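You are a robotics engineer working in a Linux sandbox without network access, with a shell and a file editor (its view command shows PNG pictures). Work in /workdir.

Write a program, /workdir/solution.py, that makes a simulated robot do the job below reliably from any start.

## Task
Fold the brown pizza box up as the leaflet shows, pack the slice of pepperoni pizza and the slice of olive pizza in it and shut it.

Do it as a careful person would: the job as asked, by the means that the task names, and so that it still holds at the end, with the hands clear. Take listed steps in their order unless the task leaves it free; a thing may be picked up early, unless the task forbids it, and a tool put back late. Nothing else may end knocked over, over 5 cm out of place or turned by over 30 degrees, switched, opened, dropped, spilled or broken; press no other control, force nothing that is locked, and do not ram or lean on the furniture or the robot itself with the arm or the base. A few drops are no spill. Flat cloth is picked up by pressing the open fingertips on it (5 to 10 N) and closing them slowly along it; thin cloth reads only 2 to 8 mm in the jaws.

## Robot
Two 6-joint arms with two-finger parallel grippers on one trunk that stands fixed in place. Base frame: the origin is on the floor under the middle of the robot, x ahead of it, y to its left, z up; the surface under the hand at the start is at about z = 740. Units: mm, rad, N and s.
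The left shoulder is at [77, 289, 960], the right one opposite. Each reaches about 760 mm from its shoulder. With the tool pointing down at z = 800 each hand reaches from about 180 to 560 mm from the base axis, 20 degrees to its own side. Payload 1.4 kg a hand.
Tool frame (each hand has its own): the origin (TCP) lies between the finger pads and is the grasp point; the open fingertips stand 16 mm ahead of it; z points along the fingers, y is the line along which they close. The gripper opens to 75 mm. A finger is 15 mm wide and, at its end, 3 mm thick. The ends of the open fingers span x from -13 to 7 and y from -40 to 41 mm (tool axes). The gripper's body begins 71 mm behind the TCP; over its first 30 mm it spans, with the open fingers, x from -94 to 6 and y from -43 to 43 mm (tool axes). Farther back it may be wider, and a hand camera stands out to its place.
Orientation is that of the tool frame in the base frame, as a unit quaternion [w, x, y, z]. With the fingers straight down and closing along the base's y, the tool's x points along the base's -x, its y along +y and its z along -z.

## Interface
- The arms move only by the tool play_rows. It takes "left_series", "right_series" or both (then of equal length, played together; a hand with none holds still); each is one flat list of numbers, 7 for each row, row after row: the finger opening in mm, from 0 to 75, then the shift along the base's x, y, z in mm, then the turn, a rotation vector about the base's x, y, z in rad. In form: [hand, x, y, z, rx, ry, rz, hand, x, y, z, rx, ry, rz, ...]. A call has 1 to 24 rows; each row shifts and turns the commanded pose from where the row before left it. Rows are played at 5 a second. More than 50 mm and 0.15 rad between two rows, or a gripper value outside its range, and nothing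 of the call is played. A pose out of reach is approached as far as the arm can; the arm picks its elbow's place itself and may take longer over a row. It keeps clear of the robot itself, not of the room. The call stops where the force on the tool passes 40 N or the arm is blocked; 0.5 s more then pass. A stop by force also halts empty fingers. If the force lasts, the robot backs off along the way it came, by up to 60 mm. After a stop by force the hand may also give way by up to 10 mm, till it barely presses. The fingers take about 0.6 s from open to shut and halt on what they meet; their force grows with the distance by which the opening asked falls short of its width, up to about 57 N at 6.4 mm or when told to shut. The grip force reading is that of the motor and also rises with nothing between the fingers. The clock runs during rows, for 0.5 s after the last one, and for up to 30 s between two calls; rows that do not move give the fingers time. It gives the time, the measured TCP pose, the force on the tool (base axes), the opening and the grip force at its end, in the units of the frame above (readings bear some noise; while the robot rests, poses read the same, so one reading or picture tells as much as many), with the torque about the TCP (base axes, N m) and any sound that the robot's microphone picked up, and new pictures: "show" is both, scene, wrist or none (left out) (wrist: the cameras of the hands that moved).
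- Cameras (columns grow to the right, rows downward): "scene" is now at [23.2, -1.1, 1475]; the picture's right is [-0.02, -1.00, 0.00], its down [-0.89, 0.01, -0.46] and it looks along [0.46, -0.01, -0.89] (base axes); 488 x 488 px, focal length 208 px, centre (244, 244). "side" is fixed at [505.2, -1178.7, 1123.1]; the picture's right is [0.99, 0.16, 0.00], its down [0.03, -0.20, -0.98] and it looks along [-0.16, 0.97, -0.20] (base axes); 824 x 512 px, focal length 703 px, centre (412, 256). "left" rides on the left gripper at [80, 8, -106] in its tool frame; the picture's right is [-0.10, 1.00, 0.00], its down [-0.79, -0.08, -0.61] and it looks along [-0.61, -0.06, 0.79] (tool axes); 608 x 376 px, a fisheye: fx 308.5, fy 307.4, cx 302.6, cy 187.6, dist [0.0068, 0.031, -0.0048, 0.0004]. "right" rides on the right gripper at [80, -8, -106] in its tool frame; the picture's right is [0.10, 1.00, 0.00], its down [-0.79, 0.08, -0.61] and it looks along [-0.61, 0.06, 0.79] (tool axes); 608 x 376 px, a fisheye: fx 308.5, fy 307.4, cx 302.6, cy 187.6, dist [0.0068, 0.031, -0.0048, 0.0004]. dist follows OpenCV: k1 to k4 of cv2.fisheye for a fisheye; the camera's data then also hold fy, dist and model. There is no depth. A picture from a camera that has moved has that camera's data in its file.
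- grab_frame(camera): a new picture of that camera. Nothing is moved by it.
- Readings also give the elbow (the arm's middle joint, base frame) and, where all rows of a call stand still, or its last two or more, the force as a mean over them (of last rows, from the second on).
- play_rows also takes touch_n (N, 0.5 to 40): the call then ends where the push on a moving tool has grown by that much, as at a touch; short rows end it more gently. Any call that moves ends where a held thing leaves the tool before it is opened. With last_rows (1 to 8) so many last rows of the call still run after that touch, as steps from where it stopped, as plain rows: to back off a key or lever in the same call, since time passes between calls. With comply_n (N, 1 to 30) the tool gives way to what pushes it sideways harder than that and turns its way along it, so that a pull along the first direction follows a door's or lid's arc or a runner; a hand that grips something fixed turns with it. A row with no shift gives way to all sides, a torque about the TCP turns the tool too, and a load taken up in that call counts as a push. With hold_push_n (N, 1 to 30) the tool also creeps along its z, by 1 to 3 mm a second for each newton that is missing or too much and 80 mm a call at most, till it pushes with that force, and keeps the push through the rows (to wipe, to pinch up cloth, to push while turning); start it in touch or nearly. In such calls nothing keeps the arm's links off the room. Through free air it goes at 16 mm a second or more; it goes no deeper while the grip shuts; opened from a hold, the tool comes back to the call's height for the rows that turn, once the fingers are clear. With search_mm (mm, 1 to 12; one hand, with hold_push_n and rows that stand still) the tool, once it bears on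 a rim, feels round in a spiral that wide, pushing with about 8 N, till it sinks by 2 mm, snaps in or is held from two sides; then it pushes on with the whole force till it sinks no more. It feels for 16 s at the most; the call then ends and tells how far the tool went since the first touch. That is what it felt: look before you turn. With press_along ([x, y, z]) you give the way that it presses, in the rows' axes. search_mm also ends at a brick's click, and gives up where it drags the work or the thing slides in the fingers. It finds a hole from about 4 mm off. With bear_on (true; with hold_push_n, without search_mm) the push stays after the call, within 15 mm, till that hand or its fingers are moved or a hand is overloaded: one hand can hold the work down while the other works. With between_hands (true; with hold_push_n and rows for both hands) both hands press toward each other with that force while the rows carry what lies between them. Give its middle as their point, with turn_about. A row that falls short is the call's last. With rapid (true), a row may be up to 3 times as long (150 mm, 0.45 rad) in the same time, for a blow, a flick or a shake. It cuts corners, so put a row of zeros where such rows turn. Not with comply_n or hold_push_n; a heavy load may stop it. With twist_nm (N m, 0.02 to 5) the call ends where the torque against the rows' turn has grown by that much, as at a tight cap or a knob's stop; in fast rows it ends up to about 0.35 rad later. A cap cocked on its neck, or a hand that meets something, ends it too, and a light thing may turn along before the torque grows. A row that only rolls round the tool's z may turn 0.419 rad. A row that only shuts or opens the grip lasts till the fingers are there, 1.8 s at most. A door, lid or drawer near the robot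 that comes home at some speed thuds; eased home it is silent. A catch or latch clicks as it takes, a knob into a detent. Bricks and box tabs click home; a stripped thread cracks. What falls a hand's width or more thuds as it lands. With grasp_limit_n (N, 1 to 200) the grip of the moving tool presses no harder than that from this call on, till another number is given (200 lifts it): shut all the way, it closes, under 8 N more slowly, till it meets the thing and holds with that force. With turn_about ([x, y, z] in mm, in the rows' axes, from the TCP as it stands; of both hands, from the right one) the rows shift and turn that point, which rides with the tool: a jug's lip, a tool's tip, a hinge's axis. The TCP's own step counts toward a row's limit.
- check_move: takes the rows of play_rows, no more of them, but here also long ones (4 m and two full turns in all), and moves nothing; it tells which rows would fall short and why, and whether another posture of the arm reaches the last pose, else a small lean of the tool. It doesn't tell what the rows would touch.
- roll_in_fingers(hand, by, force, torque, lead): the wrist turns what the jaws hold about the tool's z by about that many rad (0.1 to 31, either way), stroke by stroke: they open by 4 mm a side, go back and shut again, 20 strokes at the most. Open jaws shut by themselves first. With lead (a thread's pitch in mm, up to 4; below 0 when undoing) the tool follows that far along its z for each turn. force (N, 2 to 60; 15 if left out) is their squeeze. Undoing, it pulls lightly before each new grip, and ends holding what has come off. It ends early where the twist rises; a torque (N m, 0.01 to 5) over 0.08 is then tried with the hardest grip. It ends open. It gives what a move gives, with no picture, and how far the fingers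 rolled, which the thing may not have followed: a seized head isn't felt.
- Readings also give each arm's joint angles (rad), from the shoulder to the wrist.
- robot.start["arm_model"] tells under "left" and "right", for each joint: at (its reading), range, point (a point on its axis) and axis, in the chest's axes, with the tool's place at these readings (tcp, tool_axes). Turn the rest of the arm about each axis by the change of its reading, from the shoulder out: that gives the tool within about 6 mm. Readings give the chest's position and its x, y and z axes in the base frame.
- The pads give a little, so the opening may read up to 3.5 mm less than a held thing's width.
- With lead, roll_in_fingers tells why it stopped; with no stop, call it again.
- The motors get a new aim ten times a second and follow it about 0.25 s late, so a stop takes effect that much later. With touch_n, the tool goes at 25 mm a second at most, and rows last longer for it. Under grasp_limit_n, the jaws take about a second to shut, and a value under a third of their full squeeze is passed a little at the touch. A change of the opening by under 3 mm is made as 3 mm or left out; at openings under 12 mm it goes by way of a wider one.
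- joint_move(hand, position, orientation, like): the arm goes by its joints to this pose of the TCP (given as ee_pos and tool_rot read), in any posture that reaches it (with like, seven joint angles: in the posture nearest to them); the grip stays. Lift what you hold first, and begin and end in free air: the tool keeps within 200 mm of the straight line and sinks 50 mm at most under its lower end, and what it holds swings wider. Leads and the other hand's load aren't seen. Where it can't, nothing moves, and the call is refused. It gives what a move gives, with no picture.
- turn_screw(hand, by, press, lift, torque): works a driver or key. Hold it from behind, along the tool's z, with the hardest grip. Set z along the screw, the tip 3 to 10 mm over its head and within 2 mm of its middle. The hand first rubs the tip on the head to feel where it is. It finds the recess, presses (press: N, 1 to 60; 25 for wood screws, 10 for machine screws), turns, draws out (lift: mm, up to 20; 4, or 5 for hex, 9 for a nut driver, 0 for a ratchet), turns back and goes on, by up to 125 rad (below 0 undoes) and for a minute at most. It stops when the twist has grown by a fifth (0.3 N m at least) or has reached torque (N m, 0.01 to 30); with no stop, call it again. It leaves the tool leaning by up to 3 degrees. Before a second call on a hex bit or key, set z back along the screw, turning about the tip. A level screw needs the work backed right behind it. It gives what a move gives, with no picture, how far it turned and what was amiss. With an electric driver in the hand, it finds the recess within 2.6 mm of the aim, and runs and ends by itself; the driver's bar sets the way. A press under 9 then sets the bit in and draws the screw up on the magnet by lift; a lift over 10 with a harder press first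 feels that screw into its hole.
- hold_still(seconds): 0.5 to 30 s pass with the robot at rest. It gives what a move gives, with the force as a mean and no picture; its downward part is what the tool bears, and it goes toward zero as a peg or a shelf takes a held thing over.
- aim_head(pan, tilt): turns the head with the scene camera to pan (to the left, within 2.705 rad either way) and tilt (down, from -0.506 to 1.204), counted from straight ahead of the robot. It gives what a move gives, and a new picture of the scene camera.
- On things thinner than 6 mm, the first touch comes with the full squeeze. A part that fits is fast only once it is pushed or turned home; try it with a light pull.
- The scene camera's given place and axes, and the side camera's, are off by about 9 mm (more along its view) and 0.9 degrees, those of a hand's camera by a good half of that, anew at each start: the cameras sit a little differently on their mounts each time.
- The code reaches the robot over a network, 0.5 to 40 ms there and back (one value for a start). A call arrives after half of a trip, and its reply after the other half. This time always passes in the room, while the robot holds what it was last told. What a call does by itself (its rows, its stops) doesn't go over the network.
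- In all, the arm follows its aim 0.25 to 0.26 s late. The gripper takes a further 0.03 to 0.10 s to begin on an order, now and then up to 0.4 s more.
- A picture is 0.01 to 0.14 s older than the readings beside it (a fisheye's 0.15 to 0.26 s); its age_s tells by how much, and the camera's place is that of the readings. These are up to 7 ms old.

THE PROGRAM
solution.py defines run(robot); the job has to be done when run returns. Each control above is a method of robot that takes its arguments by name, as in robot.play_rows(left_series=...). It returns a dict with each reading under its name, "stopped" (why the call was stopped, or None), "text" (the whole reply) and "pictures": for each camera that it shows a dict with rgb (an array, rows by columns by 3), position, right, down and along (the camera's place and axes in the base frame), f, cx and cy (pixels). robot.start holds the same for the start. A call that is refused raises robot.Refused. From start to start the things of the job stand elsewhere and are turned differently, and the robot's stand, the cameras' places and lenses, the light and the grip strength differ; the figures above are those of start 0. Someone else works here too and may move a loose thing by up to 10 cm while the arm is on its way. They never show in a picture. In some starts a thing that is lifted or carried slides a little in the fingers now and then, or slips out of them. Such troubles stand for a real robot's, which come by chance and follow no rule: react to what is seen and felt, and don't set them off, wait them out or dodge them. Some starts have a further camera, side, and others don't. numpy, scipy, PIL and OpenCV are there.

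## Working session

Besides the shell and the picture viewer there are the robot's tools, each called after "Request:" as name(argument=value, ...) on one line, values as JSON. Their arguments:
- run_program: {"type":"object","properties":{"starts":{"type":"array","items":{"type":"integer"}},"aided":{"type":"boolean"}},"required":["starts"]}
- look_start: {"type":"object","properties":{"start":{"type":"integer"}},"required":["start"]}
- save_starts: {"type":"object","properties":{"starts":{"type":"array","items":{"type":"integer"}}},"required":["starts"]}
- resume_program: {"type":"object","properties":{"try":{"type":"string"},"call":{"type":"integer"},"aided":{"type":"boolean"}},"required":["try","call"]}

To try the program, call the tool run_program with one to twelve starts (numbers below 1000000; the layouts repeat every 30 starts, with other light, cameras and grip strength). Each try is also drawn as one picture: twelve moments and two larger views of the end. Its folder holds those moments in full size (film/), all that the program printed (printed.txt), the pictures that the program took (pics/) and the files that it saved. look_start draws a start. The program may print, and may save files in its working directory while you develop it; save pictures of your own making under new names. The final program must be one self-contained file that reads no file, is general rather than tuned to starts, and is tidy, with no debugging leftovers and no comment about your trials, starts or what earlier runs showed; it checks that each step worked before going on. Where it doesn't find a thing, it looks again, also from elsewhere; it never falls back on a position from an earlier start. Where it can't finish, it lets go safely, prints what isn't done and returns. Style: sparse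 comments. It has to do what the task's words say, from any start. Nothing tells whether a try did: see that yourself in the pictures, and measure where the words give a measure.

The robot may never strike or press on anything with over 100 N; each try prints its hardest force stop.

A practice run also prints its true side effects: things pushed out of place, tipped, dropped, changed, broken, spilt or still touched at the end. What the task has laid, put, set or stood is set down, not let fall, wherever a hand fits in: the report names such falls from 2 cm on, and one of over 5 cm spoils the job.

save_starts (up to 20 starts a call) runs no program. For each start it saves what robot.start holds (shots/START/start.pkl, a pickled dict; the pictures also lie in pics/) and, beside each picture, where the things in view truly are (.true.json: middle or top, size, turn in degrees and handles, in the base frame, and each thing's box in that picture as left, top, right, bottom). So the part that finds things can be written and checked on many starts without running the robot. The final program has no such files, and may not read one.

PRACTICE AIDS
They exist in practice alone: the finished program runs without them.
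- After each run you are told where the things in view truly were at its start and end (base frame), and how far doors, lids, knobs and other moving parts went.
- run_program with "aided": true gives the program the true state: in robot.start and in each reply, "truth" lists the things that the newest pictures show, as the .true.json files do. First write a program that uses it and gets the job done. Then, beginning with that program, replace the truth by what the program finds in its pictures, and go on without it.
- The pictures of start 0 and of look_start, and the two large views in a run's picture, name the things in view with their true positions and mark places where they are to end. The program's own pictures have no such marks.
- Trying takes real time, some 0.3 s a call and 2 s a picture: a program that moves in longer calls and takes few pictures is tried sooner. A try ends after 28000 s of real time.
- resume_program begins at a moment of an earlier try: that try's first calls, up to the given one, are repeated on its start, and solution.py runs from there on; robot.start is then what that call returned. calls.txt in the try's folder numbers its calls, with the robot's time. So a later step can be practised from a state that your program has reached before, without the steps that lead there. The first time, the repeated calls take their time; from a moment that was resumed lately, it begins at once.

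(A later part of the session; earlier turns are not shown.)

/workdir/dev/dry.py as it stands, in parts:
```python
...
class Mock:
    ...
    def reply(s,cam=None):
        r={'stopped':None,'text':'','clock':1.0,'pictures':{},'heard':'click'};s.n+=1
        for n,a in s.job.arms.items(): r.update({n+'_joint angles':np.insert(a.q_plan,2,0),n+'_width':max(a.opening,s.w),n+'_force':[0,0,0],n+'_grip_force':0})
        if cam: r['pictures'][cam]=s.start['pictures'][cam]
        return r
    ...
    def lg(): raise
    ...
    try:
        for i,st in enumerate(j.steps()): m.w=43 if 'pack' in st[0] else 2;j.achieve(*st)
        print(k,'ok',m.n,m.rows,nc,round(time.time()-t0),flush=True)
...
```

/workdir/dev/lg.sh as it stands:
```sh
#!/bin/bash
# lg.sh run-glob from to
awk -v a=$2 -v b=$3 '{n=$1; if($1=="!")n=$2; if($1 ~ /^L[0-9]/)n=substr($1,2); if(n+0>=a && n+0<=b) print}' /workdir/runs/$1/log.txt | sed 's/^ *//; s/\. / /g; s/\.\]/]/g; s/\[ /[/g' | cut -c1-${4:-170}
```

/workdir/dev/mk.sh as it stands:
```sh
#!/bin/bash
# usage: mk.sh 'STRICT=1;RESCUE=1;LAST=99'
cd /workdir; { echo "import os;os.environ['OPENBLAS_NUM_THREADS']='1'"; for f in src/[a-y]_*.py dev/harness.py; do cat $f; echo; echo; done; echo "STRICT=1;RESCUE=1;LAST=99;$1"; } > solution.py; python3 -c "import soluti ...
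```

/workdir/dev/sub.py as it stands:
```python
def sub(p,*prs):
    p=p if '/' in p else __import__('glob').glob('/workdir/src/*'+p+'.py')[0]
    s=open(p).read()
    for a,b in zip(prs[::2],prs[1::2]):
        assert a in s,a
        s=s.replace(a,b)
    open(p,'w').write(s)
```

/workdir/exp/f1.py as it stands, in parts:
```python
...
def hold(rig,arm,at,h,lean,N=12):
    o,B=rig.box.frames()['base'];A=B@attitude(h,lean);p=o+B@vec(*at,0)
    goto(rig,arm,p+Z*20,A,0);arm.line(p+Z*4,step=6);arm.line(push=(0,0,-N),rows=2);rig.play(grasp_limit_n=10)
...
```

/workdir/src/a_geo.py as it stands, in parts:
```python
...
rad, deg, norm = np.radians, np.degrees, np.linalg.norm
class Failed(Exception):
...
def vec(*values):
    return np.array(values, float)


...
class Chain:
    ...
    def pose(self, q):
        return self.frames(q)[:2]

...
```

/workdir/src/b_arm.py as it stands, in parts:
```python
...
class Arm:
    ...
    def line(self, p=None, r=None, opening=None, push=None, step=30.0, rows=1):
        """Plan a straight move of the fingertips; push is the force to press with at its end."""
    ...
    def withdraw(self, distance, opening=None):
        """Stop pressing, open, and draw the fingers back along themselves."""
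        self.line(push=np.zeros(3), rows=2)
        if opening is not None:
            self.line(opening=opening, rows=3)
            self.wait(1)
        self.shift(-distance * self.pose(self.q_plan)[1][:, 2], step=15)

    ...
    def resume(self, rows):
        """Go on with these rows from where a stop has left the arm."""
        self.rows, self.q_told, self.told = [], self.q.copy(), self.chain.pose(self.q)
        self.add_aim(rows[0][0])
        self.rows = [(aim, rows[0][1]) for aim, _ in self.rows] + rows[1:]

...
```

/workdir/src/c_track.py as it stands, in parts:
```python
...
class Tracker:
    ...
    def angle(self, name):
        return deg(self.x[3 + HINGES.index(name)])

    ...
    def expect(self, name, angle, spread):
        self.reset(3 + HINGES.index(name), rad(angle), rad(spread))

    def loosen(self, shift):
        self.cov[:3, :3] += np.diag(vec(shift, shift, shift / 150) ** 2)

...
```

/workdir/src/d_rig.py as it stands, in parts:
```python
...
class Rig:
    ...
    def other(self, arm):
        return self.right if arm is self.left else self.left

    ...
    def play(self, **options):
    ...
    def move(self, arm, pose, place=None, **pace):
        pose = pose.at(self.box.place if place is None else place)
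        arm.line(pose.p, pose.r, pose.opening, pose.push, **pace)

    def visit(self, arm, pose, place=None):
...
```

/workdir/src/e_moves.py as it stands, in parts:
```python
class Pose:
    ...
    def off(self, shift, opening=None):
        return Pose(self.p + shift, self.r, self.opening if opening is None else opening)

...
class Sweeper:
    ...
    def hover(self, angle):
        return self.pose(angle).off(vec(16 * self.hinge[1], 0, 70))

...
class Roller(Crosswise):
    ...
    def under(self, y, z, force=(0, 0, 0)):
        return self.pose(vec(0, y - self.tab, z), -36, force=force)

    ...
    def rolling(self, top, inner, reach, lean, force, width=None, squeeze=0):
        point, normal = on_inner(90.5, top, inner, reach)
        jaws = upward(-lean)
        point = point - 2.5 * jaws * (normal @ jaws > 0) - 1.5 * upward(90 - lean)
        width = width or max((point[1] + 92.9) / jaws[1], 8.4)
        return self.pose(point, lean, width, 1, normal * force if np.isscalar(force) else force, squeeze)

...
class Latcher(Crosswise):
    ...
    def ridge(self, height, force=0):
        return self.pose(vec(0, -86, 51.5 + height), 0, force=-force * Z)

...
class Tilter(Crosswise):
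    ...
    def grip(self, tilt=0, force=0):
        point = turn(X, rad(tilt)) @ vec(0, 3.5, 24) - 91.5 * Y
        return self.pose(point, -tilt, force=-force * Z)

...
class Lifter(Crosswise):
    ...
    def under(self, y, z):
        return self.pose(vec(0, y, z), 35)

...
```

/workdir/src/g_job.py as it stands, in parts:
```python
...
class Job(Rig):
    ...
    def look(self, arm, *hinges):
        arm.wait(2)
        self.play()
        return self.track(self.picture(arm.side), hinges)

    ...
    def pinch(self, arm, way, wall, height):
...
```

```bash
cd /workdir && cut -c1-150 runs/048_start22/log.txt | head -24; echo; cut -c1-150 runs/051_start22/log.txt | head -24; cat exp/e33.py | head -20; grep -A4 "def fst" exp/f*.py | head -8
```

```text
T 317 492s : box [375.0, 131.0, 741.0] 0.0 t0 front=90 top=55 inner=14 flap? s+=90 fe+=90 be+=87 s-=88 fe-=90 be-=89 w-?
   70 [-3.7  1.9  0.1] w 49.0 F [-0.1  4.9 -5. ] [90.5, 59.2, 11.3, 90.0, 87.6, 90.1, 91.1] [375.0, 131.0, 741.0] 0
   80 [-4.2  2.1  3.6] w 52.1 F [ 0.7  6.7 -8.4] [90.5, 63.5, 11.8, 90.0, 87.7, 90.1, 91.4] [375.0, 131.0, 741.0] 0
   90 [-3.9  2.   6.4] w 52.3 F [  1.3   8.2 -10.2] [90.5, 70.7, 12.2, 90.0, 88.0, 90.1, 91.6] [375.0, 131.0, 741.0] 0
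   100 [-4.1  1.9  4.3] w 55.7 F [  1.    7.6 -10.1] [90.5, 82.4, 12.5, 89.9, 88.7, 90.4, 91.7] [376.0, 131.0, 741.0] 0
   110 [-2.8  2.1  5.2] w 49.7 F [  1.    6.9 -10.8] [90.5, 92.2, 13.7, 89.9, 89.5, 90.0, 91.4] [376.0, 132.0, 741.0] 0
   120 [-2.9  2.1  4.6] w 45.1 F [  0.7   5.4 -10.3] [90.5, 98.0, 17.1, 90.0, 90.1, 90.0, 90.6] [376.0, 132.0, 741.0] 0
   130 [-3.1  2.9  5.3] w 40.6 F [ 0.6  4.  -8.1] [90.5, 98.3, 26.5, 90.0, 90.1, 90.0, 90.0] [376.0, 132.0, 741.0] 0
   140 [-2.4  3.2  6.4] w 35.0 F [ 0.4  3.1 -6.4] [90.5, 98.2, 37.0, 90.0, 90.1, 90.0, 90.0] [376.0, 132.0, 741.0] 0
   150 [-2.   2.6  6.1] w 29.8 F [ 0.3  2.3 -4.6] [90.5, 98.1, 47.5, 90.0, 90.1, 90.0, 90.0] [376.0, 132.0, 741.0] 0
   160 [-1.6  2.2  6.8] w 24.5 F [ 0.3  1.8 -2.2] [90.5, 97.5, 58.7, 90.0, 90.1, 90.0, 90.0] [376.0, 132.0, 741.0] 0
SAVED jam call 327
   4 [-2.5  1.2  8.3] w 19.7 F [ 1.   1.1 -1.5] [90.5, 82.2, 80.9, 89.9, 88.9, 90.0, 90.3] [376.0, 132.0, 741.0] 0
10.4
   8 [-1.5 -1.3  8.7] w 15.4 F [ 0.7  1.5 -1.5] [89.5, 75.2, 93.9, 89.9, 88.5, 89.6, 89.6] [376.0, 132.0, 741.0] 0
11.3
   12 [-1.9 -3.3  8.9] w 11.5 F [ 0.6  1.8 -1.2] [89.5, 70.2, 104.6, 89.9, 88.2, 89.6, 89.7] [376.0, 132.0, 741.0] 0
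13.2
   20 [-2.3 -3.9  9.1] w 8.9 F [ 0.6  1.8 -1.1] [89.9, 70.7, 109.4, 89.9, 88.3, 89.6, 89.6] [376.0, 132.0, 741.0] 0
49.4
T 333 511s : box [376.0, 132.0, 741.0] 0.0 t0 front=90 top=71 inner=109 flap? s+=90 fe+=90 be+=87 s-=88 fe-=90 be-=89 w-?
SAVED sq call 334
   open [2.4 1.4 8.7] w 34.8 F [-0.3 -0.3  1.7] [89.7, 69.9, 108.2, 89.9, 88.3, 89.6, 89.6] [376.0, 132.0, 741.0] 0
T 339 518s : box [374.0, 131.0, 741.0] 0.0 t0 front=90 top=70 inner=108 flap? s+=90 fe+=90 be+=87 s-=88 fe-=90 be-=89 w-?

T 335 511s : box [376.0, 132.0, 741.0] 0.0 t0 front=90 top=71 inner=109 flap? s+=90 fe+=90 be+=87 s-=88 fe-=90 be-=89 w-?
   (20, 21.9) [-1.6 -5.2  8.2] w 9.1 F [ 0.4  0.8 -4.4] [89.9, 70.7, 109.4, 89.9, 88.4, 89.6, 89.6] [376.0, 132.0, 741.0] 0
   (12, 11.7) [-1.6 -5.3  8.2] w 9.4 F [ 0.4  0.9 -4.5] [89.9, 70.8, 109.3, 89.9, 88.4, 89.6, 89.6] [376.0, 132.0, 741.0] 0
   (8, 11.2) [-1.6 -5.3  8.2] w 9.4 F [ 0.4  0.9 -4.5] [89.9, 70.9, 109.2, 89.9, 88.4, 89.6, 89.6] [376.0, 131.0, 741.0] 0
   (5, 6.0) [-1.9 -5.6  7.9] w 9.6 F [ 0.4  0.9 -4.4] [89.9, 72.2, 107.9, 89.9, 88.4, 89.6, 89.6] [376.0, 131.0, 741.0] 0
   (3, 6.6) [-1.5 -5.2  8. ] w 9.6 F [ 0.3  0.8 -4.3] [89.9, 72.7, 107.4, 89.9, 88.4, 89.6, 89.6] [376.0, 131.0, 741.0] 0
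   (1, 5.5) [-0.8 -5.8  8. ] w 9.6 F [ 0.3  0.9 -4.4] [89.8, 73.8, 106.4, 89.9, 88.5, 89.6, 89.6] [376.0, 131.0, 741.0] 0
   open [ 0.5 -2.9  7.8] w 35.5 F [-0.1  0.2  2. ] [89.6, 75.3, 103.6, 89.9, 88.5, 89.6, 89.6] [376.0, 131.0, 741.0] 0
T 346 528s : box [373.0, 131.0, 741.0] 0.0 t0 front=90 top=76 inner=103 flap? s+=90 fe+=90 be+=87 s-=88 fe-=90 be-=89 w-?
SAVED latched call 347
def run(robot):
    rig=load(robot,'051_start22/latched',Rig);L,R=rig.left,rig.right
    o,B=sync(rig,'',('right',));W=lambda *p:o+B@vec(*p)
    park(rig,L);rig.play()
    A=B@attitude(0)@turn(Y,-rad(15))
    goto(rig,R,W(-30,-86,70),A,0);rig.settle(R,1);R.line(W(-30,-86,54),step=5)
    for N in(2,6,10,14,18,22):
        R.line(W(-30,-86,53),push=(0,0,-N),rows=2);R.wait(1);rig.play();fst(rig,R,N)
    lift(rig,R,830);rig.play();truth(rig,'look',('right',));save(rig,'pressed')
exp/f3.py:def fst(rig,arm,t=''):
exp/f3.py-    o,B=rig.box.frames()['base'];b=rig.robot.truth['brown pizza box']
exp/f3.py-    print('  ',t,B.T@(arm.pose()[0]-arm.pose(arm.q_plan)[0]),'w',arm.width,'F',B.T@wforce(arm),[ang(rig,h) for h in('front','top','inner',('side',1),('side',-1),('front ear',1),('front ear',-1))],b['centre'],b['tilt'])
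```

```bash
cd /workdir && grep -l "held thing" runs/*/log.txt; grep -B3 -A4 "held thing" runs/04[23]_start22/log.txt | cut -c1-220 | head -30; sed -n 322,328p runs/061_start22/calls.txt | cut -c1-250
```

```text
runs/042_start22/log.txt
runs/047_start22/log.txt
runs/057_start22/log.txt
runs/060_start22/log.txt
runs/061_start22/log.txt
runs/042_start22/log.txt-T 381 643s : box [399.0, 148.0, 741.0] -7.0 t0 front=90 top=23 inner=116 flap? s+=84 fe+=90 be+=86 w+? s-=84 fe-=90 be-=88
runs/042_start22/log.txt-   140 g11.4 [ -1.9  -0.1 -10.7] w 26.2 F [-0.7  1.7 -8.8] [89.5, 35.1, 117.2, 85.9, 85.9, 89.5, 89.5] [399.0, 148.0, 741.0] 0
runs/042_start22/log.txt:  [383 stopped] stopped in row 5 (right hand): the held thing left the tool; the commanded pose is now the meas of [5] [384.2, 199.8, 756.2] [383.7, 62.9, 769.4]
322 778.5 s play_rows
323 778.5 s grab_frame
324 784.0 s play_rows
325 785.7 s play_rows
326 788.8 s play_rows
327 793.3 s play_rows
328 795.1 s play_rows
```

```bash
cd /workdir && for r in 047 057 060; do grep -B2 -A3 "held thing" runs/${r}_start22/log.txt | cut -c1-250 | head -12; echo; done; grep -B2 -A12 "held thing" old/src1/d_rig.py; ls runs/061_start22/ runs/061_start22/pics | head -30 | tr '\n' ' '
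```

```text
   120 [-1.3  0.7  3.2] w 37.7 F [ 0.8  4.  -9.5] [90.5, 98.1, 17.9, 90.0, 90.1, 90.0, 90.0] [375.0, 131.0, 741.0] 0
   130 [-1.3  1.5  4.3] w 34.3 F [  0.8   4.1 -10. ] [90.5, 98.4, 25.3, 90.0, 90.1, 90.0, 90.0] [375.0, 131.0, 741.0] 0
  [328 stopped] stopped in row 3 (right hand): the held thing left the tool; the commanded pose is now the meas of [3] [460.7, 181.8, 759.5] [351.7, 49.7, 783.1]
   140 [-1.6  2.1  4.8] w 29.3 F [ 0.6  3.5 -7.6] [90.5, 98.3, 36.3, 90.0, 90.1, 90.0, 90.0] [375.0, 131.0, 741.0] 0
  [330 stopped] stopped in row 3 (right hand): the held thing left the tool; the commanded pose is now the meas of [3] [460.9, 182.3, 759.7] [351.4, 49.2, 782.0]
   150 [-1.5  3.8  5.4] w 24.5 F [ 0.7  3.8 -6.2] [90.5, 98.1, 47.5, 90.1, 90.1, 90.0, 90.0] [376.0, 132.0, 742.0] 0
   160 [-1.3  4.9  5.4] w 20.2 F [ 0.4  3.3 -4.1] [90.5, 98.1, 57.4, 90.1, 90.1, 90.0, 90.0] [376.0, 133.0, 741.0] 0
   170 [-1.3 11.4  5.1] w 19.2 F [ 0.4  2.4 -2.1] [90.4, 97.6, 58.7, 90.2, 90.0, 89.9, 89.9] [377.0, 137.0, 741.0] 0

   10 [ 1.8 -1.6 -4.1] F [ -0.4  -1.4 -12.9] [89.8, 92.5, 97.0, 93.4, 91.4, 89.5, 89.5] [397.0, 71.0, 741.0] -2.0 0
T 553 879s : box [397.0, 71.0, 741.0] -2.0 t0 front=89 top=89 inner=90 back=90 lid=92 flap=97 s+=90 fe+? be+=90 w+=93 s-=90 fe-=90 be-=91 w-=91
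  [554 stopped] stopped in row 5 (right hand): the held thing left the tool; the commanded pose is now the meas of [7, 7] [398.8, 25.0, 853.5] [381.1, -24.4, 860.3]
T 558 882s : box [396.0, 70.0, 741.0] -2.0 t0 front=89 top=89 inner=90 back? lid=56 flap=95 s+=90 fe+? be+=88 w+=93 s-=90 fe-=90 be-=89 w-=91
SAVED shut call 559

T 542 864s : box [407.0, 65.0, 742.0] -6.0 t0 front=89 top=90 inner=90 back=90 lid=80 flap=104 s+=89 fe+? be+=90 w+=94 s-=89 fe-=90 be-=90 w-=91
SAVED tucked call 543
  [544 stopped] stopped in row 5 (right hand): the held thing left the tool; the commanded pose is now the meas of [8, 8] [420.9, 166.8, 794.9] [397.9, -19.5, 846.8]
   let go [1.2 0.6 3.5] F [-0.2 -1.6  2.8] [86.3, 82.2, 90.8, 93.6, 91.4, 89.4, 89.3] [407.0, 61.0, 741.0] -6.0 0
   pressed [-2.4 -6.2 -7.5] F [-0.   1.  -9.7] [87.6, 94.7, 85.1, 93.2, 91.0, 89.6, 89.6] [407.0, 61.0, 741.0] -6.0 0
T 550 874s : box [407.0, 61.0, 742.0] -6.0 t0 front=89 top=90 inner=90 back=88 lid=95 flap=85 s+=90 fe+? be+? w+=93 s-=90 fe-=90 be-=89 w-=91

            for arm in self.arms.values():
                arm.read(reply)
            slip = re.search(r"row (\d+).*held thing left", reply["stopped"] or "")
            if slip:
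                for arm, rows in moving.items():
                    arm.resume(rows[int(slip[1]) - 1:] or rows[-1:])
            elif reply["stopped"]:
                for arm in moving:
                    arm.forget_plan()
                return False
        return True

    def settle(self, arm, within=1.5):
        self.play()
        for _ in range(3):
runs/061_start22/: calls.txt ck1.key ck1.pkl ck2.key ck2.pkl ck3.key ck3.pkl ck4.key ck4.pkl ck5.key ck5.pkl ck6.key ck6.pkl ck7.key ck7.pkl film film.png log.txt pics printed.txt solution.py v  runs/061_start22/pics: 000_left.json 000_left.png 000_right.json 000_right.png 000_scene.json 
```

```bash
cd /workdir && export OMP_NUM_THREADS=1
python3 - <<'E'
import sys;sys.path.insert(0,'dev')
from sub import sub
sub('rig','''                for arm, rows in moving.items():
                    arm.resume(rows[int(loose[1]) - 1:] or rows[-1:])
            elif reply["stopped"] or any("out of reach" in key for key in reply):
                for arm in moving:
''','''                for arm in self.arms.values():
                    rest = moving.get(arm, [])[int(loose[1]) - 1:]
                    arm.resume(rest or [(arm.q_told, arm.opening)])
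            elif reply["stopped"] or any("out of reach" in key for key in reply):
                for arm in self.arms.values() if reply["stopped"] else moving:
''')
sub('arm','''        if opening is not None:
            self.line(opening=opening, rows=3)
            self.wait(1)
''','''        if opening is not None:
            self.grip(opening)
''','''    def wait(self, rows):''','''    def grip(self, opening, rows=3):
        self.opening = opening
        self.wait(rows)

    def wait(self, rows):''')
sub('job','''        for _ in range(6):
            self.look(arm, hinge)''','''        for _ in range(9):
            self.look(arm, hinge)''',
'''width = np.sqrt(x * x + z * z - up * up)''','''width = np.sqrt(max(x * x + z * z - up * up, 100))''',
'''        if reached - lean > 36:''','''        if reached - lean > 36 and back > 33:''',
'''        self.move(arm, way.hover(start), rows=4)
''','''        self.move(arm, way.hover(start))
        self.clench(arm)
''',
'''    def hand_for(self, place):''','''    def clench(self, arm):
        for _ in range(3):
            arm.grip(0)
            self.play(grasp_limit_n=20)
            if arm.width < 1.5:
                return
        raise Failed(f"the {arm.side} fingers don't shut")

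    def hand_for(self, place):''',
'''        self.visit(holder, hold.pose.off(60 * Z))
''','''        self.visit(holder, hold.pose.off(60 * Z))
        self.clench(holder)
''','''        self.play(grasp_limit_n=10)
        self.box.loosen(1.5)''','''        self.play()
        self.box.loosen(1.5)''',
'''        self.visit(arm, way.under(-212, 55))
''','''        self.visit(arm, way.under(-212, 55))
        self.clench(arm)
''',
'''        self.visit(arm, way.under(365, 50))
''','''        self.visit(arm, way.under(365, 50))
        self.clench(arm)
''',
'''        self.move(arm, way.ridge(15), rows=4)
''','''        self.clench(arm)
        self.move(arm, way.ridge(15))
''',
'''        for squeeze in (4, 8, 12, 20):
            self.move(arm, way.rolling(97, 65, 39, -1, (0, 1, -1), squeeze=squeeze), rows=2)
            arm.wait(3)
        self.play(grasp_limit_n=50)
''','''        for _ in range(4):
            self.move(arm, way.squeezing(3, arm.width + 3), rows=3)
            for share in np.linspace(0.2, 1, 5):
                self.move(arm, way.squeezing(3 - 7 * share, arm.width * (1 - share)), rows=2)
                arm.wait(2)
            self.play(grasp_limit_n=40)
            if arm.width < 10.5:
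                break
        self.move(arm, way.squeezing(-1, 0), rows=2)
''',
'''        if self.walls:
            self.pinch(arm, way, way.wall, 14)
''','''        if self.walls:
            rest = self.pinch(arm, way, way.wall, 14)
''','''        arm.withdraw(62, max(arm.opening, 45))
''','''        arm.withdraw(62, max(arm.opening, 45))
        if self.walls:
            self.box.expect(way.wall, rest, 5)
''','''        self.box.loosen(2)
        self.box.expect(wall, 88, 3)
''','''        rest = self.box.angle(wall)
        self.box.loosen(4)
        self.box.expect(wall, 88, 3)
        return rest
''')
sub('moves','''np.interp(angle, [60, 100, 160], [-38, -30, -1]),''','''np.interp(angle, [60, 100, 160], [-38, -30, 3]),''',
'''    def keys(self):
        bent =''','''    def squeezing(self, lean, opening):
        return self.pose(vec(0, -92.9 + max(opening, 9) / 2, 14), lean, opening, force=(0, 1, -1))

    def keys(self):
        bent =''')
E
dev/mk.sh ''; python3 dev/dry.py 22
```

```text
22 step 3 the left fingers don't shut ['<module>:25', 'achieve:2011', 'achieve:2008', 'fold_ear:1692', 'clench:1854']
```

```bash
cd /workdir && export OMP_NUM_THREADS=1 && sed -i 's/else 2;j.achieve/else 1;j.achieve/' dev/dry.py && python3 dev/dry.py 22
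```

```text
22 step 9 a pose is out of the left arm's reach ['crease:1632', 'stroke:1668', 'put:1641', 'move:940', 'line:350']
```

Request:
run_program(starts=[22,29,26,0], aided=true)

```text
start 22: the program ran to its end; ended at 613 s after 248 calls; force stops 0; side effects: pizza box inner is still touched; picture: runs/062_start22/film.png
truly, at the start (base frame, mm): brown pizza box middle [331.0, 124.0, 741.0], turned 3.0 degrees; slice of pepperoni pizza middle [505.0, -343.0, 761.0], turned -105.0 degrees; brown pizza box inside top [330.0, 125.0, 743.0], turned 3.0 degrees; slice of olive pizza middle [513.0, -236.0, 761.0], turned 77.0 degrees; brown pizza box front wall middle [336.0, 8.0, 741.0], turned to -0.0 degrees (shut 90.0, open 0.0); brown pizza box left side middle [220.0, 119.0, 741.0], turned to 0.0 degrees (shut 90.0, open 0.0); brown pizza box wall top middle [337.0, -19.0, 741.0], turned to -0.0 degrees (shut 90.0, open 0.0); brown pizza box left front ear middle [225.0, 1.0, 741.0], turned to -0.0 degrees (shut 90.0, open 0.0); brown pizza box right side middle [441.0, 129.0, 741.0], turned to 0.0 degrees (shut 90.0, open 0.0); wooden serving board middle [509.0, -290.0, 746.0], turned -5.0 degrees; brown pizza box inner wall middle [338.0, -46.0, 741.0], turned to 0.0 degrees (shut 90.0, open 0.0); brown pizza box back wall middle [325.0, 239.0, 741.0], turned to -0.0 degrees (shut 90.0, open 0.0); brown pizza box right front ear middle [446.0, 11.0, 741.0], turned to -0.0 degrees (shut 90.0, open 0.0); brown pizza box left back ear middle [215.0, 234.0, 741.0], turned to 0.0 degrees (shut 90.0, open 0.0); brown pizza box right back ear middle [436.0, 244.0, 741.0], turned to 0.0 degrees (shut 90.0, open 0.0); brown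 pizza box lid middle [320.0, 350.0, 741.0], turned to 0.0 degrees (shut 90.0, open 0.0)
truly, at the end (base frame, mm): brown pizza box middle [363.0, 79.0, 742.0], turned 14.0 degrees; slice of pepperoni pizza middle [505.0, -343.0, 761.0], turned -105.0 degrees; brown pizza box inside top [362.0, 81.0, 743.0], turned 14.0 degrees; slice of olive pizza middle [513.0, -236.0, 761.0], turned 77.0 degrees; brown pizza box inner wall middle [403.0, -86.0, 741.0], turned to 0.0 degrees (shut 90.0, open 0.0); brown pizza box wall top middle [397.0, -60.0, 741.0], turned to -0.0 degrees (shut 90.0, open 0.0); brown pizza box right back ear middle [425.0, 213.0, 765.0], turned to 0.5 degrees (shut 90.0, open 0.0); brown pizza box front wall middle [390.0, -34.0, 742.0], turned to -0.0 degrees (shut 90.0, open 0.0); brown pizza box left front ear middle [318.0, -24.0, 774.0], turned to 87.2 degrees (shut 90.0, open 0.0); brown pizza box right lid wing middle [406.0, 326.0, 742.0], turned to 0.1 degrees (shut 90.0, open 0.0); brown pizza box right side middle [453.0, 101.0, 765.0], turned to 75.1 degrees (shut 90.0, open 0.0); brown pizza box right front ear middle [447.0, 6.0, 772.0], turned to 85.5 degrees (shut 90.0, open 0.0); brown pizza box back wall middle [335.0, 191.0, 742.0], turned to -0.0 degrees (shut 90.0, open 0.0); brown pizza box lid middle [308.0, 299.0, 742.0], turned to 0.0 degrees (shut 90.0, open 0.0); brown pizza box left side middle [270.0, 56.0, 764.0], turned to 69.4 degrees (shut 90.0, open 0.0); brown pizza box left back ear middle [242.0, 168.0, 764.0], turned to -1.3 degrees (shut 90.0, open 0.0)
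truly, parts that move: brown pizza box front wall turns from 90 (shut) to 0 (open) degrees: -0 at the start, -0 to 0.2 on the way, -0 at the end; brown pizza box left side turns from 90 (shut) to 0 (open) degrees: 0 at the start, 0 to 135.1 on the way, 69.4 at the end; brown pizza box wall top turns from 90 (shut) to 0 (open) degrees: -0 at the start, -0 to -0 on the way, -0 at the end; brown pizza box left front ear turns from 90 (shut) to 0 (open) degrees: -0 at the start, -1.5 to 169.4 on the way, 87.2 at the end; brown pizza box right side turns from 90 (shut) to 0 (open) degrees: 0 at the start, 0 to 141 on the way, 75.1 at the end; brown pizza box inner wall turns from 90 (shut) to 0 (open) degrees: 0 at the start, 0 to 0 on the way, 0 at the end; brown pizza box back wall turns from 90 (shut) to 0 (open) degrees: -0 at the start, -0.4 to 0.1 on the way, -0 at the end; brown pizza box right front ear turns from 90 (shut) to 0 (open) degrees: -0 at the start, -13.2 to 162.3 on the way, 85.5 at the end

start 29: the program ran to its end; ended at 523 s after 203 calls; force stops 0; side effects: pizza box lid is still touched; picture: runs/062_start29/film.png
truly, at the start (base frame, mm): brown pizza box middle [416.0, 128.0, 741.0], turned 34.0 degrees; slice of pepperoni pizza middle [379.0, -212.0, 761.0], turned 155.0 degrees; brown pizza box inside top [415.0, 129.0, 743.0], turned 34.0 degrees; slice of olive pizza middle [482.0, -239.0, 761.0], turned -23.0 degrees; brown pizza box lid flap middle [229.0, 403.0, 741.0], turned to 0.0 degrees (shut 90.0, open 0.0); brown pizza box right lid wing middle [370.0, 374.0, 741.0], turned to 0.0 degrees (shut 90.0, open 0.0); brown pizza box lid middle [289.0, 315.0, 741.0], turned to 0.0 degrees (shut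 90.0, open 0.0); wooden serving board middle [430.0, -225.0, 746.0], turned -105.0 degrees; brown pizza box left lid wing middle [204.0, 261.0, 741.0], turned to 0.0 degrees (shut 90.0, open 0.0); brown pizza box right back ear middle [443.0, 285.0, 741.0], turned to 0.0 degrees (shut 90.0, open 0.0); brown pizza box back wall middle [351.0, 224.0, 741.0], turned to -0.0 degrees (shut 90.0, open 0.0); brown pizza box left front ear middle [391.0, -31.0, 741.0], turned to -0.0 degrees (shut 90.0, open 0.0); brown pizza box left back ear middle [260.0, 161.0, 741.0], turned to 0.0 degrees (shut 90.0, open 0.0); brown pizza box inner wall middle [512.0, -13.0, 741.0], turned to 0.0 degrees (shut 90.0, open 0.0); brown pizza box left side middle [324.0, 66.0, 741.0], turned to 0.0 degrees (shut 90.0, open 0.0); brown pizza box wall top middle [496.0, 9.0, 741.0], turned to -0.0 degrees (shut 90.0, open 0.0)
truly, at the end (base frame, mm): brown pizza box middle [366.0, 142.0, 742.0], turned -5.0 degrees; slice of pepperoni pizza middle [379.0, -212.0, 761.0], turned 155.0 degrees; brown pizza box inside top [366.0, 144.0, 743.0], turned -5.0 degrees; slice of olive pizza middle [482.0, -239.0, 761.0], turned -23.0 degrees; brown pizza box left back ear middle [284.0, 266.0, 765.0], turned to -0.4 degrees (shut 90.0, open 0.0); brown pizza box right front ear middle [446.0, 17.0, 765.0], turned to 0.3 degrees (shut 90.0, open 0.0); brown pizza box left lid wing middle [287.0, 380.0, 742.0], turned to 0.1 degrees (shut 90.0, open 0.0); brown pizza box back wall middle [377.0, 258.0, 742.0], turned to -0.1 degrees (shut 90.0, open 0.0); brown pizza box lid middle [387.0, 368.0, 741.0], turned to 0.1 degrees (shut 90.0, open 0.0); brown pizza box wall top middle [352.0, 0.0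, 742.0], turned to -0.0 degrees (shut 90.0, open 0.0); brown pizza box front wall middle [355.0, 27.0, 742.0], turned to 0.1 degrees (shut 90.0, open 0.0); brown pizza box inner wall middle [350.0, -27.0, 742.0], turned to 0.0 degrees (shut 90.0, open 0.0); brown pizza box right side middle [458.0, 134.0, 765.0], turned to 76.8 degrees (shut 90.0, open 0.0); brown pizza box right back ear middle [468.0, 248.0, 765.0], turned to 0.3 degrees (shut 90.0, open 0.0); brown pizza box right lid wing middle [488.0, 361.0, 742.0], turned to 0.0 degrees (shut 90.0, open 0.0); brown pizza box lid flap middle [397.0, 473.0, 742.0], turned to 0.0 degrees (shut 90.0, open 0.0)
truly, parts that move: brown pizza box lid flap turns from 90 (shut) to 0 (open) degrees: 0 at the start, 0 to 0 on the way, 0 at the end; brown pizza box right lid wing turns from 90 (shut) to 0 (open) degrees: 0 at the start, 0 to 0 on the way, 0 at the end; brown pizza box lid turns from 90 (shut) to 0 (open) degrees: 0 at the start, -0.1 to 0.1 on the way, 0.1 at the end; brown pizza box left lid wing turns from 90 (shut) to 0 (open) degrees: 0 at the start, 0 to 0.1 on the way, 0.1 at the end; brown pizza box right back ear turns from 90 (shut) to 0 (open) degrees: 0 at the start, -10.6 to 0.4 on the way, 0.3 at the end; brown pizza box back wall turns from 90 (shut) to 0 (open) degrees: -0 at the start, -0.3 to 0.1 on the way, -0.1 at the end; brown pizza box left front ear turns from 90 (shut) to 0 (open) degrees: -0 at the start, -6.1 to 0.1 on the way, -0.4 at the end; brown pizza box left back ear turns from 90 (shut) to 0 (open) degrees: 0 at the start, -6.1 to 0.1 on the way, -0.4 at the end

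start 26: the program ran to its end; ended at 344 s after 147 calls; force stops 1, the hardest at 40 N; side effects: pizza box is still touched; picture: runs/062_start26/film.png
truly, at the start (base frame, mm): brown pizza box middle [371.0, 133.0, 741.0], turned -3.0 degrees; slice of pepperoni pizza middle [511.0, -207.0, 761.0], turned -36.0 degrees; brown pizza box inside top [372.0, 135.0, 743.0], turned -3.0 degrees; slice of olive pizza middle [414.0, -161.0, 761.0], turned 146.0 degrees; brown pizza box left side middle [261.0, 139.0, 741.0], turned to 0.0 degrees (shut 90.0, open 0.0); brown pizza box left back ear middle [266.0, 254.0, 741.0], turned to 0.0 degrees (shut 90.0, open 0.0); brown pizza box left front ear middle [256.0, 21.0, 741.0], turned to -0.0 degrees (shut 90.0, open 0.0); brown pizza box back wall middle [377.0, 249.0, 741.0], turned to -0.0 degrees (shut 90.0, open 0.0); brown pizza box front wall middle [366.0, 18.0, 741.0], turned to -0.0 degrees (shut 90.0, open 0.0); brown pizza box wall top middle [365.0, -10.0, 741.0], turned to -0.0 degrees (shut 90.0, open 0.0); brown pizza box right side middle [482.0, 128.0, 741.0], turned to 0.0 degrees (shut 90.0, open 0.0); brown pizza box inner wall middle [364.0, -36.0, 741.0], turned to 0.0 degrees (shut 90.0, open 0.0); brown pizza box right back ear middle [487.0, 243.0, 741.0], turned to 0.0 degrees (shut 90.0, open 0.0); brown pizza box right front ear middle [476.0, 11.0, 741.0], turned to -0.0 degrees (shut 90.0, open 0.0); brown pizza box left lid wing middle [281.0, 367.0, 741.0], turned to 0.0 degrees (shut 90.0, open 0.0); brown pizza box lid middle [382.0, 359.0, 741.0], turned to 0.0 degrees (shut 90.0, open 0.0)
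truly, at the end (base frame, mm): brown pizza box middle [409.0, 167.0, 741.0], turned -7.0 degrees; slice of pepperoni pizza middle [511.0, -207.0, 761.0], turned -36.0 degrees; brown pizza box inside top [409.0, 169.0, 743.0], turned -7.0 degrees; slice of olive pizza middle [414.0, -161.0, 761.0], turned 146.0 degrees; brown pizza box left side middle [301.0, 180.0, 752.0], turned to 26.3 degrees (shut 90.0, open 0.0); brown pizza box left back ear middle [314.0, 294.0, 752.0], turned to 0.1 degrees (shut 90.0, open 0.0); brown pizza box left front ear middle [288.0, 63.0, 752.0], turned to 0.1 degrees (shut 90.0, open 0.0); brown pizza box back wall middle [422.0, 282.0, 742.0], turned to 0.0 degrees (shut 90.0, open 0.0); brown pizza box front wall middle [395.0, 52.0, 742.0], turned to 0.1 degrees (shut 90.0, open 0.0); brown pizza box wall top middle [392.0, 25.0, 742.0], turned to -0.0 degrees (shut 90.0, open 0.0); brown pizza box right side middle [502.0, 157.0, 764.0], turned to 71.9 degrees (shut 90.0, open 0.0); brown pizza box inner wall middle [389.0, -2.0, 742.0], turned to -0.0 degrees (shut 90.0, open 0.0); brown pizza box right back ear middle [515.0, 271.0, 764.0], turned to -0.1 degrees (shut 90.0, open 0.0); brown pizza box right front ear middle [489.0, 40.0, 764.0], turned to -0.1 degrees (shut 90.0, open 0.0); brown pizza box left lid wing middle [335.0, 407.0, 742.0], turned to 0.0 degrees (shut 90.0, open 0.0); brown pizza box lid middle [434.0, 392.0, 742.0], turned to -0.0 degrees (shut 90.0, open 0.0)
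truly, parts that move: brown pizza box left side turns from 90 (shut) to 0 (open) degrees: 0 at the start, 0 to 58.6 on the way, 26.3 at the end; brown pizza box left back ear turns from 90 (shut) to 0 (open) degrees: 0 at the start, 0 to 0.1 on the way, 0.1 at the end; brown pizza box left front ear turns from 90 (shut) to 0 (open) degrees: -0 at the start, -0 to 0.1 on the way, 0.1 at the end; brown pizza box back wall turns from 90 (shut) to 0 (open) degrees: -0 at the start, -0 to 0.1 on the way, 0 at the end; brown pizza box front wall turns from 90 (shut) to 0 (open) degrees: -0 at the start, -0 to 0.1 on the way, 0.1 at the end; brown pizza box wall top turns from 90 (shut) to 0 (open) degrees: -0 at the start, -0 to -0 on the way, -0 at the end; brown pizza box right side turns from 90 (shut) to 0 (open) degrees: 0 at the start, 0 to 138.1 on the way, 71.9 at the end; brown pizza box inner wall turns from 90 (shut) to 0 (open) degrees: 0 at the start, 0 to 0 on the way, -0 at the end

start 0: the program ran to its end; ended at 533 s after 190 calls; force stops 0; side effects: pizza box lid is still touched; picture: runs/062_start0/film.png
truly, at the start (base frame, mm): brown pizza box middle [296.0, 130.0, 741.0], turned 28.0 degrees; slice of pepperoni pizza middle [340.0, -265.0, 761.0], turned -134.0 degrees; brown pizza box inside top [295.0, 132.0, 743.0], turned 28.0 degrees; slice of olive pizza middle [399.0, -175.0, 761.0], turned 48.0 degrees; wooden serving board middle [370.0, -220.0, 746.0], turned -34.0 degrees; brown pizza box front wall middle [349.0, 27.0, 741.0], turned to -0.0 degrees (shut 90.0, open 0.0); brown pizza box right side middle [394.0, 181.0, 741.0], turned to 0.0 degrees (shut 90.0, open 0.0); brown pizza box left side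 middle [198.0, 79.0, 741.0], turned to 0.0 degrees (shut 90.0, open 0.0); brown pizza box wall top middle [362.0, 3.0, 741.0], turned to -0.0 degrees (shut 90.0, open 0.0); brown pizza box inner wall middle [375.0, -21.0, 741.0], turned to 0.0 degrees (shut 90.0, open 0.0); brown pizza box back wall middle [242.0, 233.0, 741.0], turned to -0.0 degrees (shut 90.0, open 0.0); brown pizza box right front ear middle [448.0, 77.0, 741.0], turned to -0.0 degrees (shut 90.0, open 0.0); brown pizza box left front ear middle [252.0, -25.0, 741.0], turned to -0.0 degrees (shut 90.0, open 0.0); brown pizza box right back ear middle [341.0, 283.0, 741.0], turned to 0.0 degrees (shut 90.0, open 0.0); brown pizza box left back ear middle [145.0, 181.0, 741.0], turned to 0.0 degrees (shut 90.0, open 0.0); brown pizza box lid middle [191.0, 331.0, 741.0], turned to -0.0 degrees (shut 90.0, open 0.0)
truly, at the end (base frame, mm): brown pizza box middle [332.0, 135.0, 742.0], turned -14.0 degrees; slice of pepperoni pizza middle [340.0, -265.0, 761.0], turned -134.0 degrees; brown pizza box inside top [333.0, 136.0, 743.0], turned -14.0 degrees; slice of olive pizza middle [399.0, -175.0, 761.0], turned 48.0 degrees; brown pizza box lid middle [388.0, 354.0, 741.0], turned to 0.1 degrees (shut 90.0, open 0.0); brown pizza box right front ear middle [393.0, -2.0, 765.0], turned to 0.4 degrees (shut 90.0, open 0.0); brown pizza box lid flap middle [414.0, 457.0, 741.0], turned to 0.0 degrees (shut 90.0, open 0.0); brown pizza box left lid wing middle [291.0, 382.0, 742.0], turned to 0.1 degrees (shut 90.0, open 0.0); brown pizza box right lid wing middle [486.0, 332.0, 741.0], turned to 0.0 degrees (shut 90.0, open 0.0); brown pizza box back wall middle [361.0, 247.0, 742.0], turned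 to -0.2 degrees (shut 90.0, open 0.0); brown pizza box left back ear middle [269.0, 270.0, 764.0], turned to -1.3 degrees (shut 90.0, open 0.0); brown pizza box wall top middle [297.0, -4.0, 742.0], turned to 0.0 degrees (shut 90.0, open 0.0); brown pizza box right back ear middle [451.0, 223.0, 765.0], turned to 0.4 degrees (shut 90.0, open 0.0); brown pizza box front wall middle [304.0, 22.0, 742.0], turned to 0.1 degrees (shut 90.0, open 0.0); brown pizza box right side middle [422.0, 112.0, 765.0], turned to 74.6 degrees (shut 90.0, open 0.0); brown pizza box inner wall middle [291.0, -30.0, 742.0], turned to 0.0 degrees (shut 90.0, open 0.0)
truly, parts that move: brown pizza box front wall turns from 90 (shut) to 0 (open) degrees: -0 at the start, -0 to 0.1 on the way, 0.1 at the end; brown pizza box right side turns from 90 (shut) to 0 (open) degrees: 0 at the start, 0 to 139.4 on the way, 74.6 at the end; brown pizza box left side turns from 90 (shut) to 0 (open) degrees: 0 at the start, 0 to 133.2 on the way, 71.5 at the end; brown pizza box wall top turns from 90 (shut) to 0 (open) degrees: -0 at the start, -0 to -0 on the way, 0 at the end; brown pizza box inner wall turns from 90 (shut) to 0 (open) degrees: 0 at the start, 0 to 0 on the way, 0 at the end; brown pizza box back wall turns from 90 (shut) to 0 (open) degrees: -0 at the start, -0.5 to 0.1 on the way, -0.2 at the end; brown pizza box right front ear turns from 90 (shut) to 0 (open) degrees: -0 at the start, -8 to 0.4 on the way, 0.4 at the end; brown pizza box left front ear turns from 90 (shut) to 0 (open) degrees: -0 at the start, -1.2 to 0.2 on the way, -1.2 at the end
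```

```bash
cd /workdir; for r in runs/062*; do echo == $r; grep -B4 "^END" $r/log.txt | sed 's/^ *//; s/\. / /g' | cut -c1-170; done; dev/lg.sh 062_start26 139 146
```

```text
== runs/062_start0
187 clench:1851 r[ 122 -133 76.] lag[-0.5 1 1.9] w57.1 g0.0 F[ 2 1 -1.] |  332 135 742 -14.0 0
188 clench:1851 r[ 122 -134 76.] lag[-0.4 1.3 2 ] w39.1 g0.1 F[ 1 1 -0.] |  332 135 742 -14.0 0
189 clench:1851 r[ 122 -134 76.] lag[-0.4 1.3 2 ] w22.0 g0.1 F[ 1 1 -0.] |  332 135 742 -14.0 0
! FAILED <run_path>.Failed: the right fingers don't shut ['achieve:2008', 'fold_ear:1703', 'clench:1854']
END 189 Abort('failed') ['achieve:2011', 'let_go:2115']
== runs/062_start22
245 clench:1851 l[121 131 75.] lag[1 0.4 2.1] w54.7 g0.0 F[0 0 0.] |  363 79 742 14.0 0
246 clench:1851 l[120 130 74.] lag[2.2 0.8 3.2] w32.2 g0.1 F[ 0 -0 0.] |  363 79 742 14.0 0
247 clench:1851 l[120 130 74.] lag[2.2 0.8 3.2] w10.6 g0.0 F[-0 -0 0.] |  363 79 742 14.0 0
! FAILED <run_path>.Failed: the left fingers don't shut ['achieve:2008', 'fold_ear:1703', 'clench:1854']
END 247 Abort('failed') ['achieve:2011', 'let_go:2115']
== runs/062_start26
144 stroke:1647 l[-97 -1 13.] lag[-1.2 0.9 0.5] w74.9 g0.1 F[0 0 1.] |  409 167 742 -7.0 0
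145 stroke:1647 l[-98 0 13.] lag[ 0.6 -0.6 1.2] w74.9 g0.1 F[ 0 -0 1.] |  409 167 742 -7.0 0
! 146 stopped in row 5 (left hand): the force on the tool passed its limit at 40 N (the readings are from after the 
146 stroke:1655 l[-102 -0 3.] lag[ 5.2 0.1 -2.2] w74.9 g0.0 F[-1 1 5.] |  409 167 741 -7.0 0
END 146 Abort('stop') ['achieve:2008', 'raise_side:2021', 'crease:1632', 'stroke:1655', 'play:900', 'g:2080']
== runs/062_start29
200 clench:1851 r[ 118 -130 71.] lag[ 3.8 -1.3 7 ] w57.1 g0.0 F[-0 -0 0.] |  366 142 742 -5.0 0
201 clench:1851 r[ 118 -129 71.] lag[ 4.1 -2.3 7 ] w38.9 g0.1 F[-0 -0 0.] |  366 142 742 -5.0 0
202 clench:1851 r[ 117 -130 69.] lag[ 4.8 -1.9 9.3] w24.1 g0.1 F[ 0 -0 0.] |  366 142 742 -5.0 0
! FAILED <run_path>.Failed: the right fingers don't shut ['achieve:2008', 'fold_ear:1703', 'clench:1854']
END 202 Abort('failed') ['achieve:2011', 'let_go:2115']
139 stroke:1655 l[-101 4 2] lag[1.4 -3.6 -0.9] w60.4 g12.8 F[-3 1 24] | s-=20 405 167 741 -7.0 0
140 stroke:1669 l[-94 2 14] lag[-1.8 -2.3 2.3] w48.6 g6.8 F[-3 -1 25] | s-=59 408 167 741 -7.0 0
141 crease:1627 l[-67 2 72] lag[1.4 -1.8 1.4] w74.9 g0.0 F[-2 -0 0] | s-=26 409 167 742 -7.0 0
L142 l ok e[-0.5  1   0.2] s-=26+2 
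143 stroke:1647 l[-99 -0 13] lag[1.3 0.4 0.6] w74.9 g0.0 F[0 -1 1] |  409 167 742 -7.0 0
144 stroke:1647 l[-97 -1 13] lag[-1.2 0.9 0.5] w74.9 g0.1 F[0 0 1] |  409 167 742 -7.0 0
145 stroke:1647 l[-98 0 13] lag[0.6 -0.6 1.2] w74.9 g0.1 F[0 -0 1] |  409 167 742 -7.0 0
! 146 stopped in row 5 (left hand): the force on the tool passed its limit at 40 N (the readings are from after the 
146 stroke:1655 l[-102 -0 3] lag[5.2 0.1 -2.2] w74.9 g0.0 F[-1 1 5] |  409 167 741 -7.0 0
```

```bash
cd /workdir && export OMP_NUM_THREADS=1
python3 - <<'E'
import sys;sys.path.insert(0,'dev')
from sub import sub
sub('arm','''        count = int(max(rows, np.ceil(norm(p - p0) / step), np.ceil(norm(spin) / 0.11)))
''','''        harder = norm(pushes[1][:3]) - norm(pushes[0][:3])
        count = int(np.ceil(max(rows, norm(p - p0) / step, norm(spin) / 0.11, harder / 3)))
''')
sub('job','''while lean < 31 and reached < top:''','''while lean < 31 and reached < 100:''',
'''    def clench(self, arm):
        for _ in range(3):
            arm.grip(0)
            self.play(grasp_limit_n=20)
            if arm.width < 1.5:
                return
        raise Failed(f"the {arm.side} fingers don't shut")

''','','''        arm.wait(3)
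        self.play(grasp_limit_n=8)
        arm.wait(2)
''','''        self.clench(arm, 8)
        arm.wait(2)
''','''        holder.wait(3)
        self.play(grasp_limit_n=8)
''','''        self.clench(holder, 8)
''','''        arm.line(opening=54)
        arm.line(opening=0)
        arm.wait(8)
        self.play(grasp_limit_n=4)
''','''        self.clench(arm, 4)
''')
sub('rig','''    def move(self, arm''','''    def clench(self, arm, force=200):
        """Shut the fingers till they meet something or each other."""
        for _ in range(8):
            before = arm.width
            arm.grip(0, 4)
            self.play(grasp_limit_n=force)
            if arm.width < 3.5 or abs(arm.width - before) < 1:
                break

    def move(self, arm''')
E
dev/mk.sh ''; python3 dev/dry.py 22
```

```text
22 ok 415 3552 [1, 3, 4, 6] 26
```

Request:
resume_program(try="061_start22", call=275, aided=true)

```text
start 22: the program ran to its end; ended at 1044 s after 156 calls; force stops 1, the hardest at 44 N; side effects: pizza box left dust is still touched; picture: runs/063_start22/film.png
truly, at the start (base frame, mm): brown pizza box middle [331.0, 124.0, 741.0], turned 3.0 degrees; slice of pepperoni pizza middle [505.0, -343.0, 761.0], turned -105.0 degrees; brown pizza box inside top [330.0, 125.0, 743.0], turned 3.0 degrees; slice of olive pizza middle [513.0, -236.0, 761.0], turned 77.0 degrees; brown pizza box front wall middle [336.0, 8.0, 741.0], turned to -0.0 degrees (shut 90.0, open 0.0); brown pizza box left side middle [220.0, 119.0, 741.0], turned to 0.0 degrees (shut 90.0, open 0.0); brown pizza box wall top middle [337.0, -19.0, 741.0], turned to -0.0 degrees (shut 90.0, open 0.0); brown pizza box left front ear middle [225.0, 1.0, 741.0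], turned to -0.0 degrees (shut 90.0, open 0.0); brown pizza box right side middle [441.0, 129.0, 741.0], turned to 0.0 degrees (shut 90.0, open 0.0); wooden serving board middle [509.0, -290.0, 746.0], turned -5.0 degrees; brown pizza box inner wall middle [338.0, -46.0, 741.0], turned to 0.0 degrees (shut 90.0, open 0.0); brown pizza box back wall middle [325.0, 239.0, 741.0], turned to -0.0 degrees (shut 90.0, open 0.0); brown pizza box right front ear middle [446.0, 11.0, 741.0], turned to -0.0 degrees (shut 90.0, open 0.0); brown pizza box left back ear middle [215.0, 234.0, 741.0], turned to 0.0 degrees (shut 90.0, open 0.0); brown pizza box right back ear middle [436.0, 244.0, 741.0], turned to 0.0 degrees (shut 90.0, open 0.0); brown pizza box lid middle [320.0, 350.0, 741.0], turned to 0.0 degrees (shut 90.0, open 0.0)
truly, at the end (base frame, mm): brown pizza box middle [345.0, 48.0, 742.0], turned -12.0 degrees; slice of pepperoni pizza middle [505.0, -343.0, 761.0], turned -105.0 degrees; brown pizza box inside top [345.0, 50.0, 743.0], turned -12.0 degrees; slice of olive pizza middle [513.0, -236.0, 761.0], turned 77.0 degrees; brown pizza box left lid wing middle [327.0, 286.0, 749.0], turned to 156.7 degrees (shut 90.0, open 0.0); brown pizza box lid middle [390.0, 270.0, 741.0], turned to 0.0 degrees (shut 90.0, open 0.0); brown pizza box lid flap middle [411.0, 374.0, 742.0], turned to 0.4 degrees (shut 90.0, open 0.0); brown pizza box right lid wing middle [471.0, 257.0, 760.0], turned to 91.8 degrees (shut 90.0, open 0.0); brown pizza box back wall middle [368.0, 162.0, 742.0], turned to -0.0 degrees (shut 90.0, open 0.0); brown pizza box left back ear middle [304.0, 147.0, 766.0], turned to 89.2 degrees (shut 90.0, open 0.0); brown pizza box right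 back ear middle [421.0, 123.0, 765.0], turned to 88.5 degrees (shut 90.0, open 0.0); brown pizza box left side middle [260.0, 65.0, 766.0], turned to 88.7 degrees (shut 90.0, open 0.0); brown pizza box right side middle [430.0, 31.0, 766.0], turned to 90.3 degrees (shut 90.0, open 0.0); brown pizza box left front ear middle [271.0, -27.0, 766.0], turned to 89.6 degrees (shut 90.0, open 0.0); brown pizza box inner wall middle [328.0, -35.0, 767.0], turned to 99.1 degrees (shut 90.0, open 0.0); brown pizza box wall top middle [327.0, -39.0, 790.0], turned to 79.9 degrees (shut 90.0, open 0.0)
truly, parts that move: brown pizza box front wall turns from 90 (shut) to 0 (open) degrees: -0 at the start, -2.1 to 91.3 on the way, 89.5 at the end; brown pizza box left side turns from 90 (shut) to 0 (open) degrees: 0 at the start, 0 to 136 on the way, 88.7 at the end; brown pizza box wall top turns from 90 (shut) to 0 (open) degrees: -0 at the start, -0.2 to 98 on the way, 79.9 at the end; brown pizza box left front ear turns from 90 (shut) to 0 (open) degrees: -0 at the start, -3.1 to 171.1 on the way, 89.6 at the end; brown pizza box right side turns from 90 (shut) to 0 (open) degrees: 0 at the start, 0 to 140.3 on the way, 90.3 at the end; brown pizza box inner wall turns from 90 (shut) to 0 (open) degrees: 0 at the start, 0 to 110.2 on the way, 99.1 at the end; brown pizza box back wall turns from 90 (shut) to 0 (open) degrees: -0 at the start, -14.7 to 0.3 on the way, -0 at the end; brown pizza box right front ear turns from 90 (shut) to 0 (open) degrees: -0 at the start, -10.2 to 171.3 on the way, 89.6 at the end
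```

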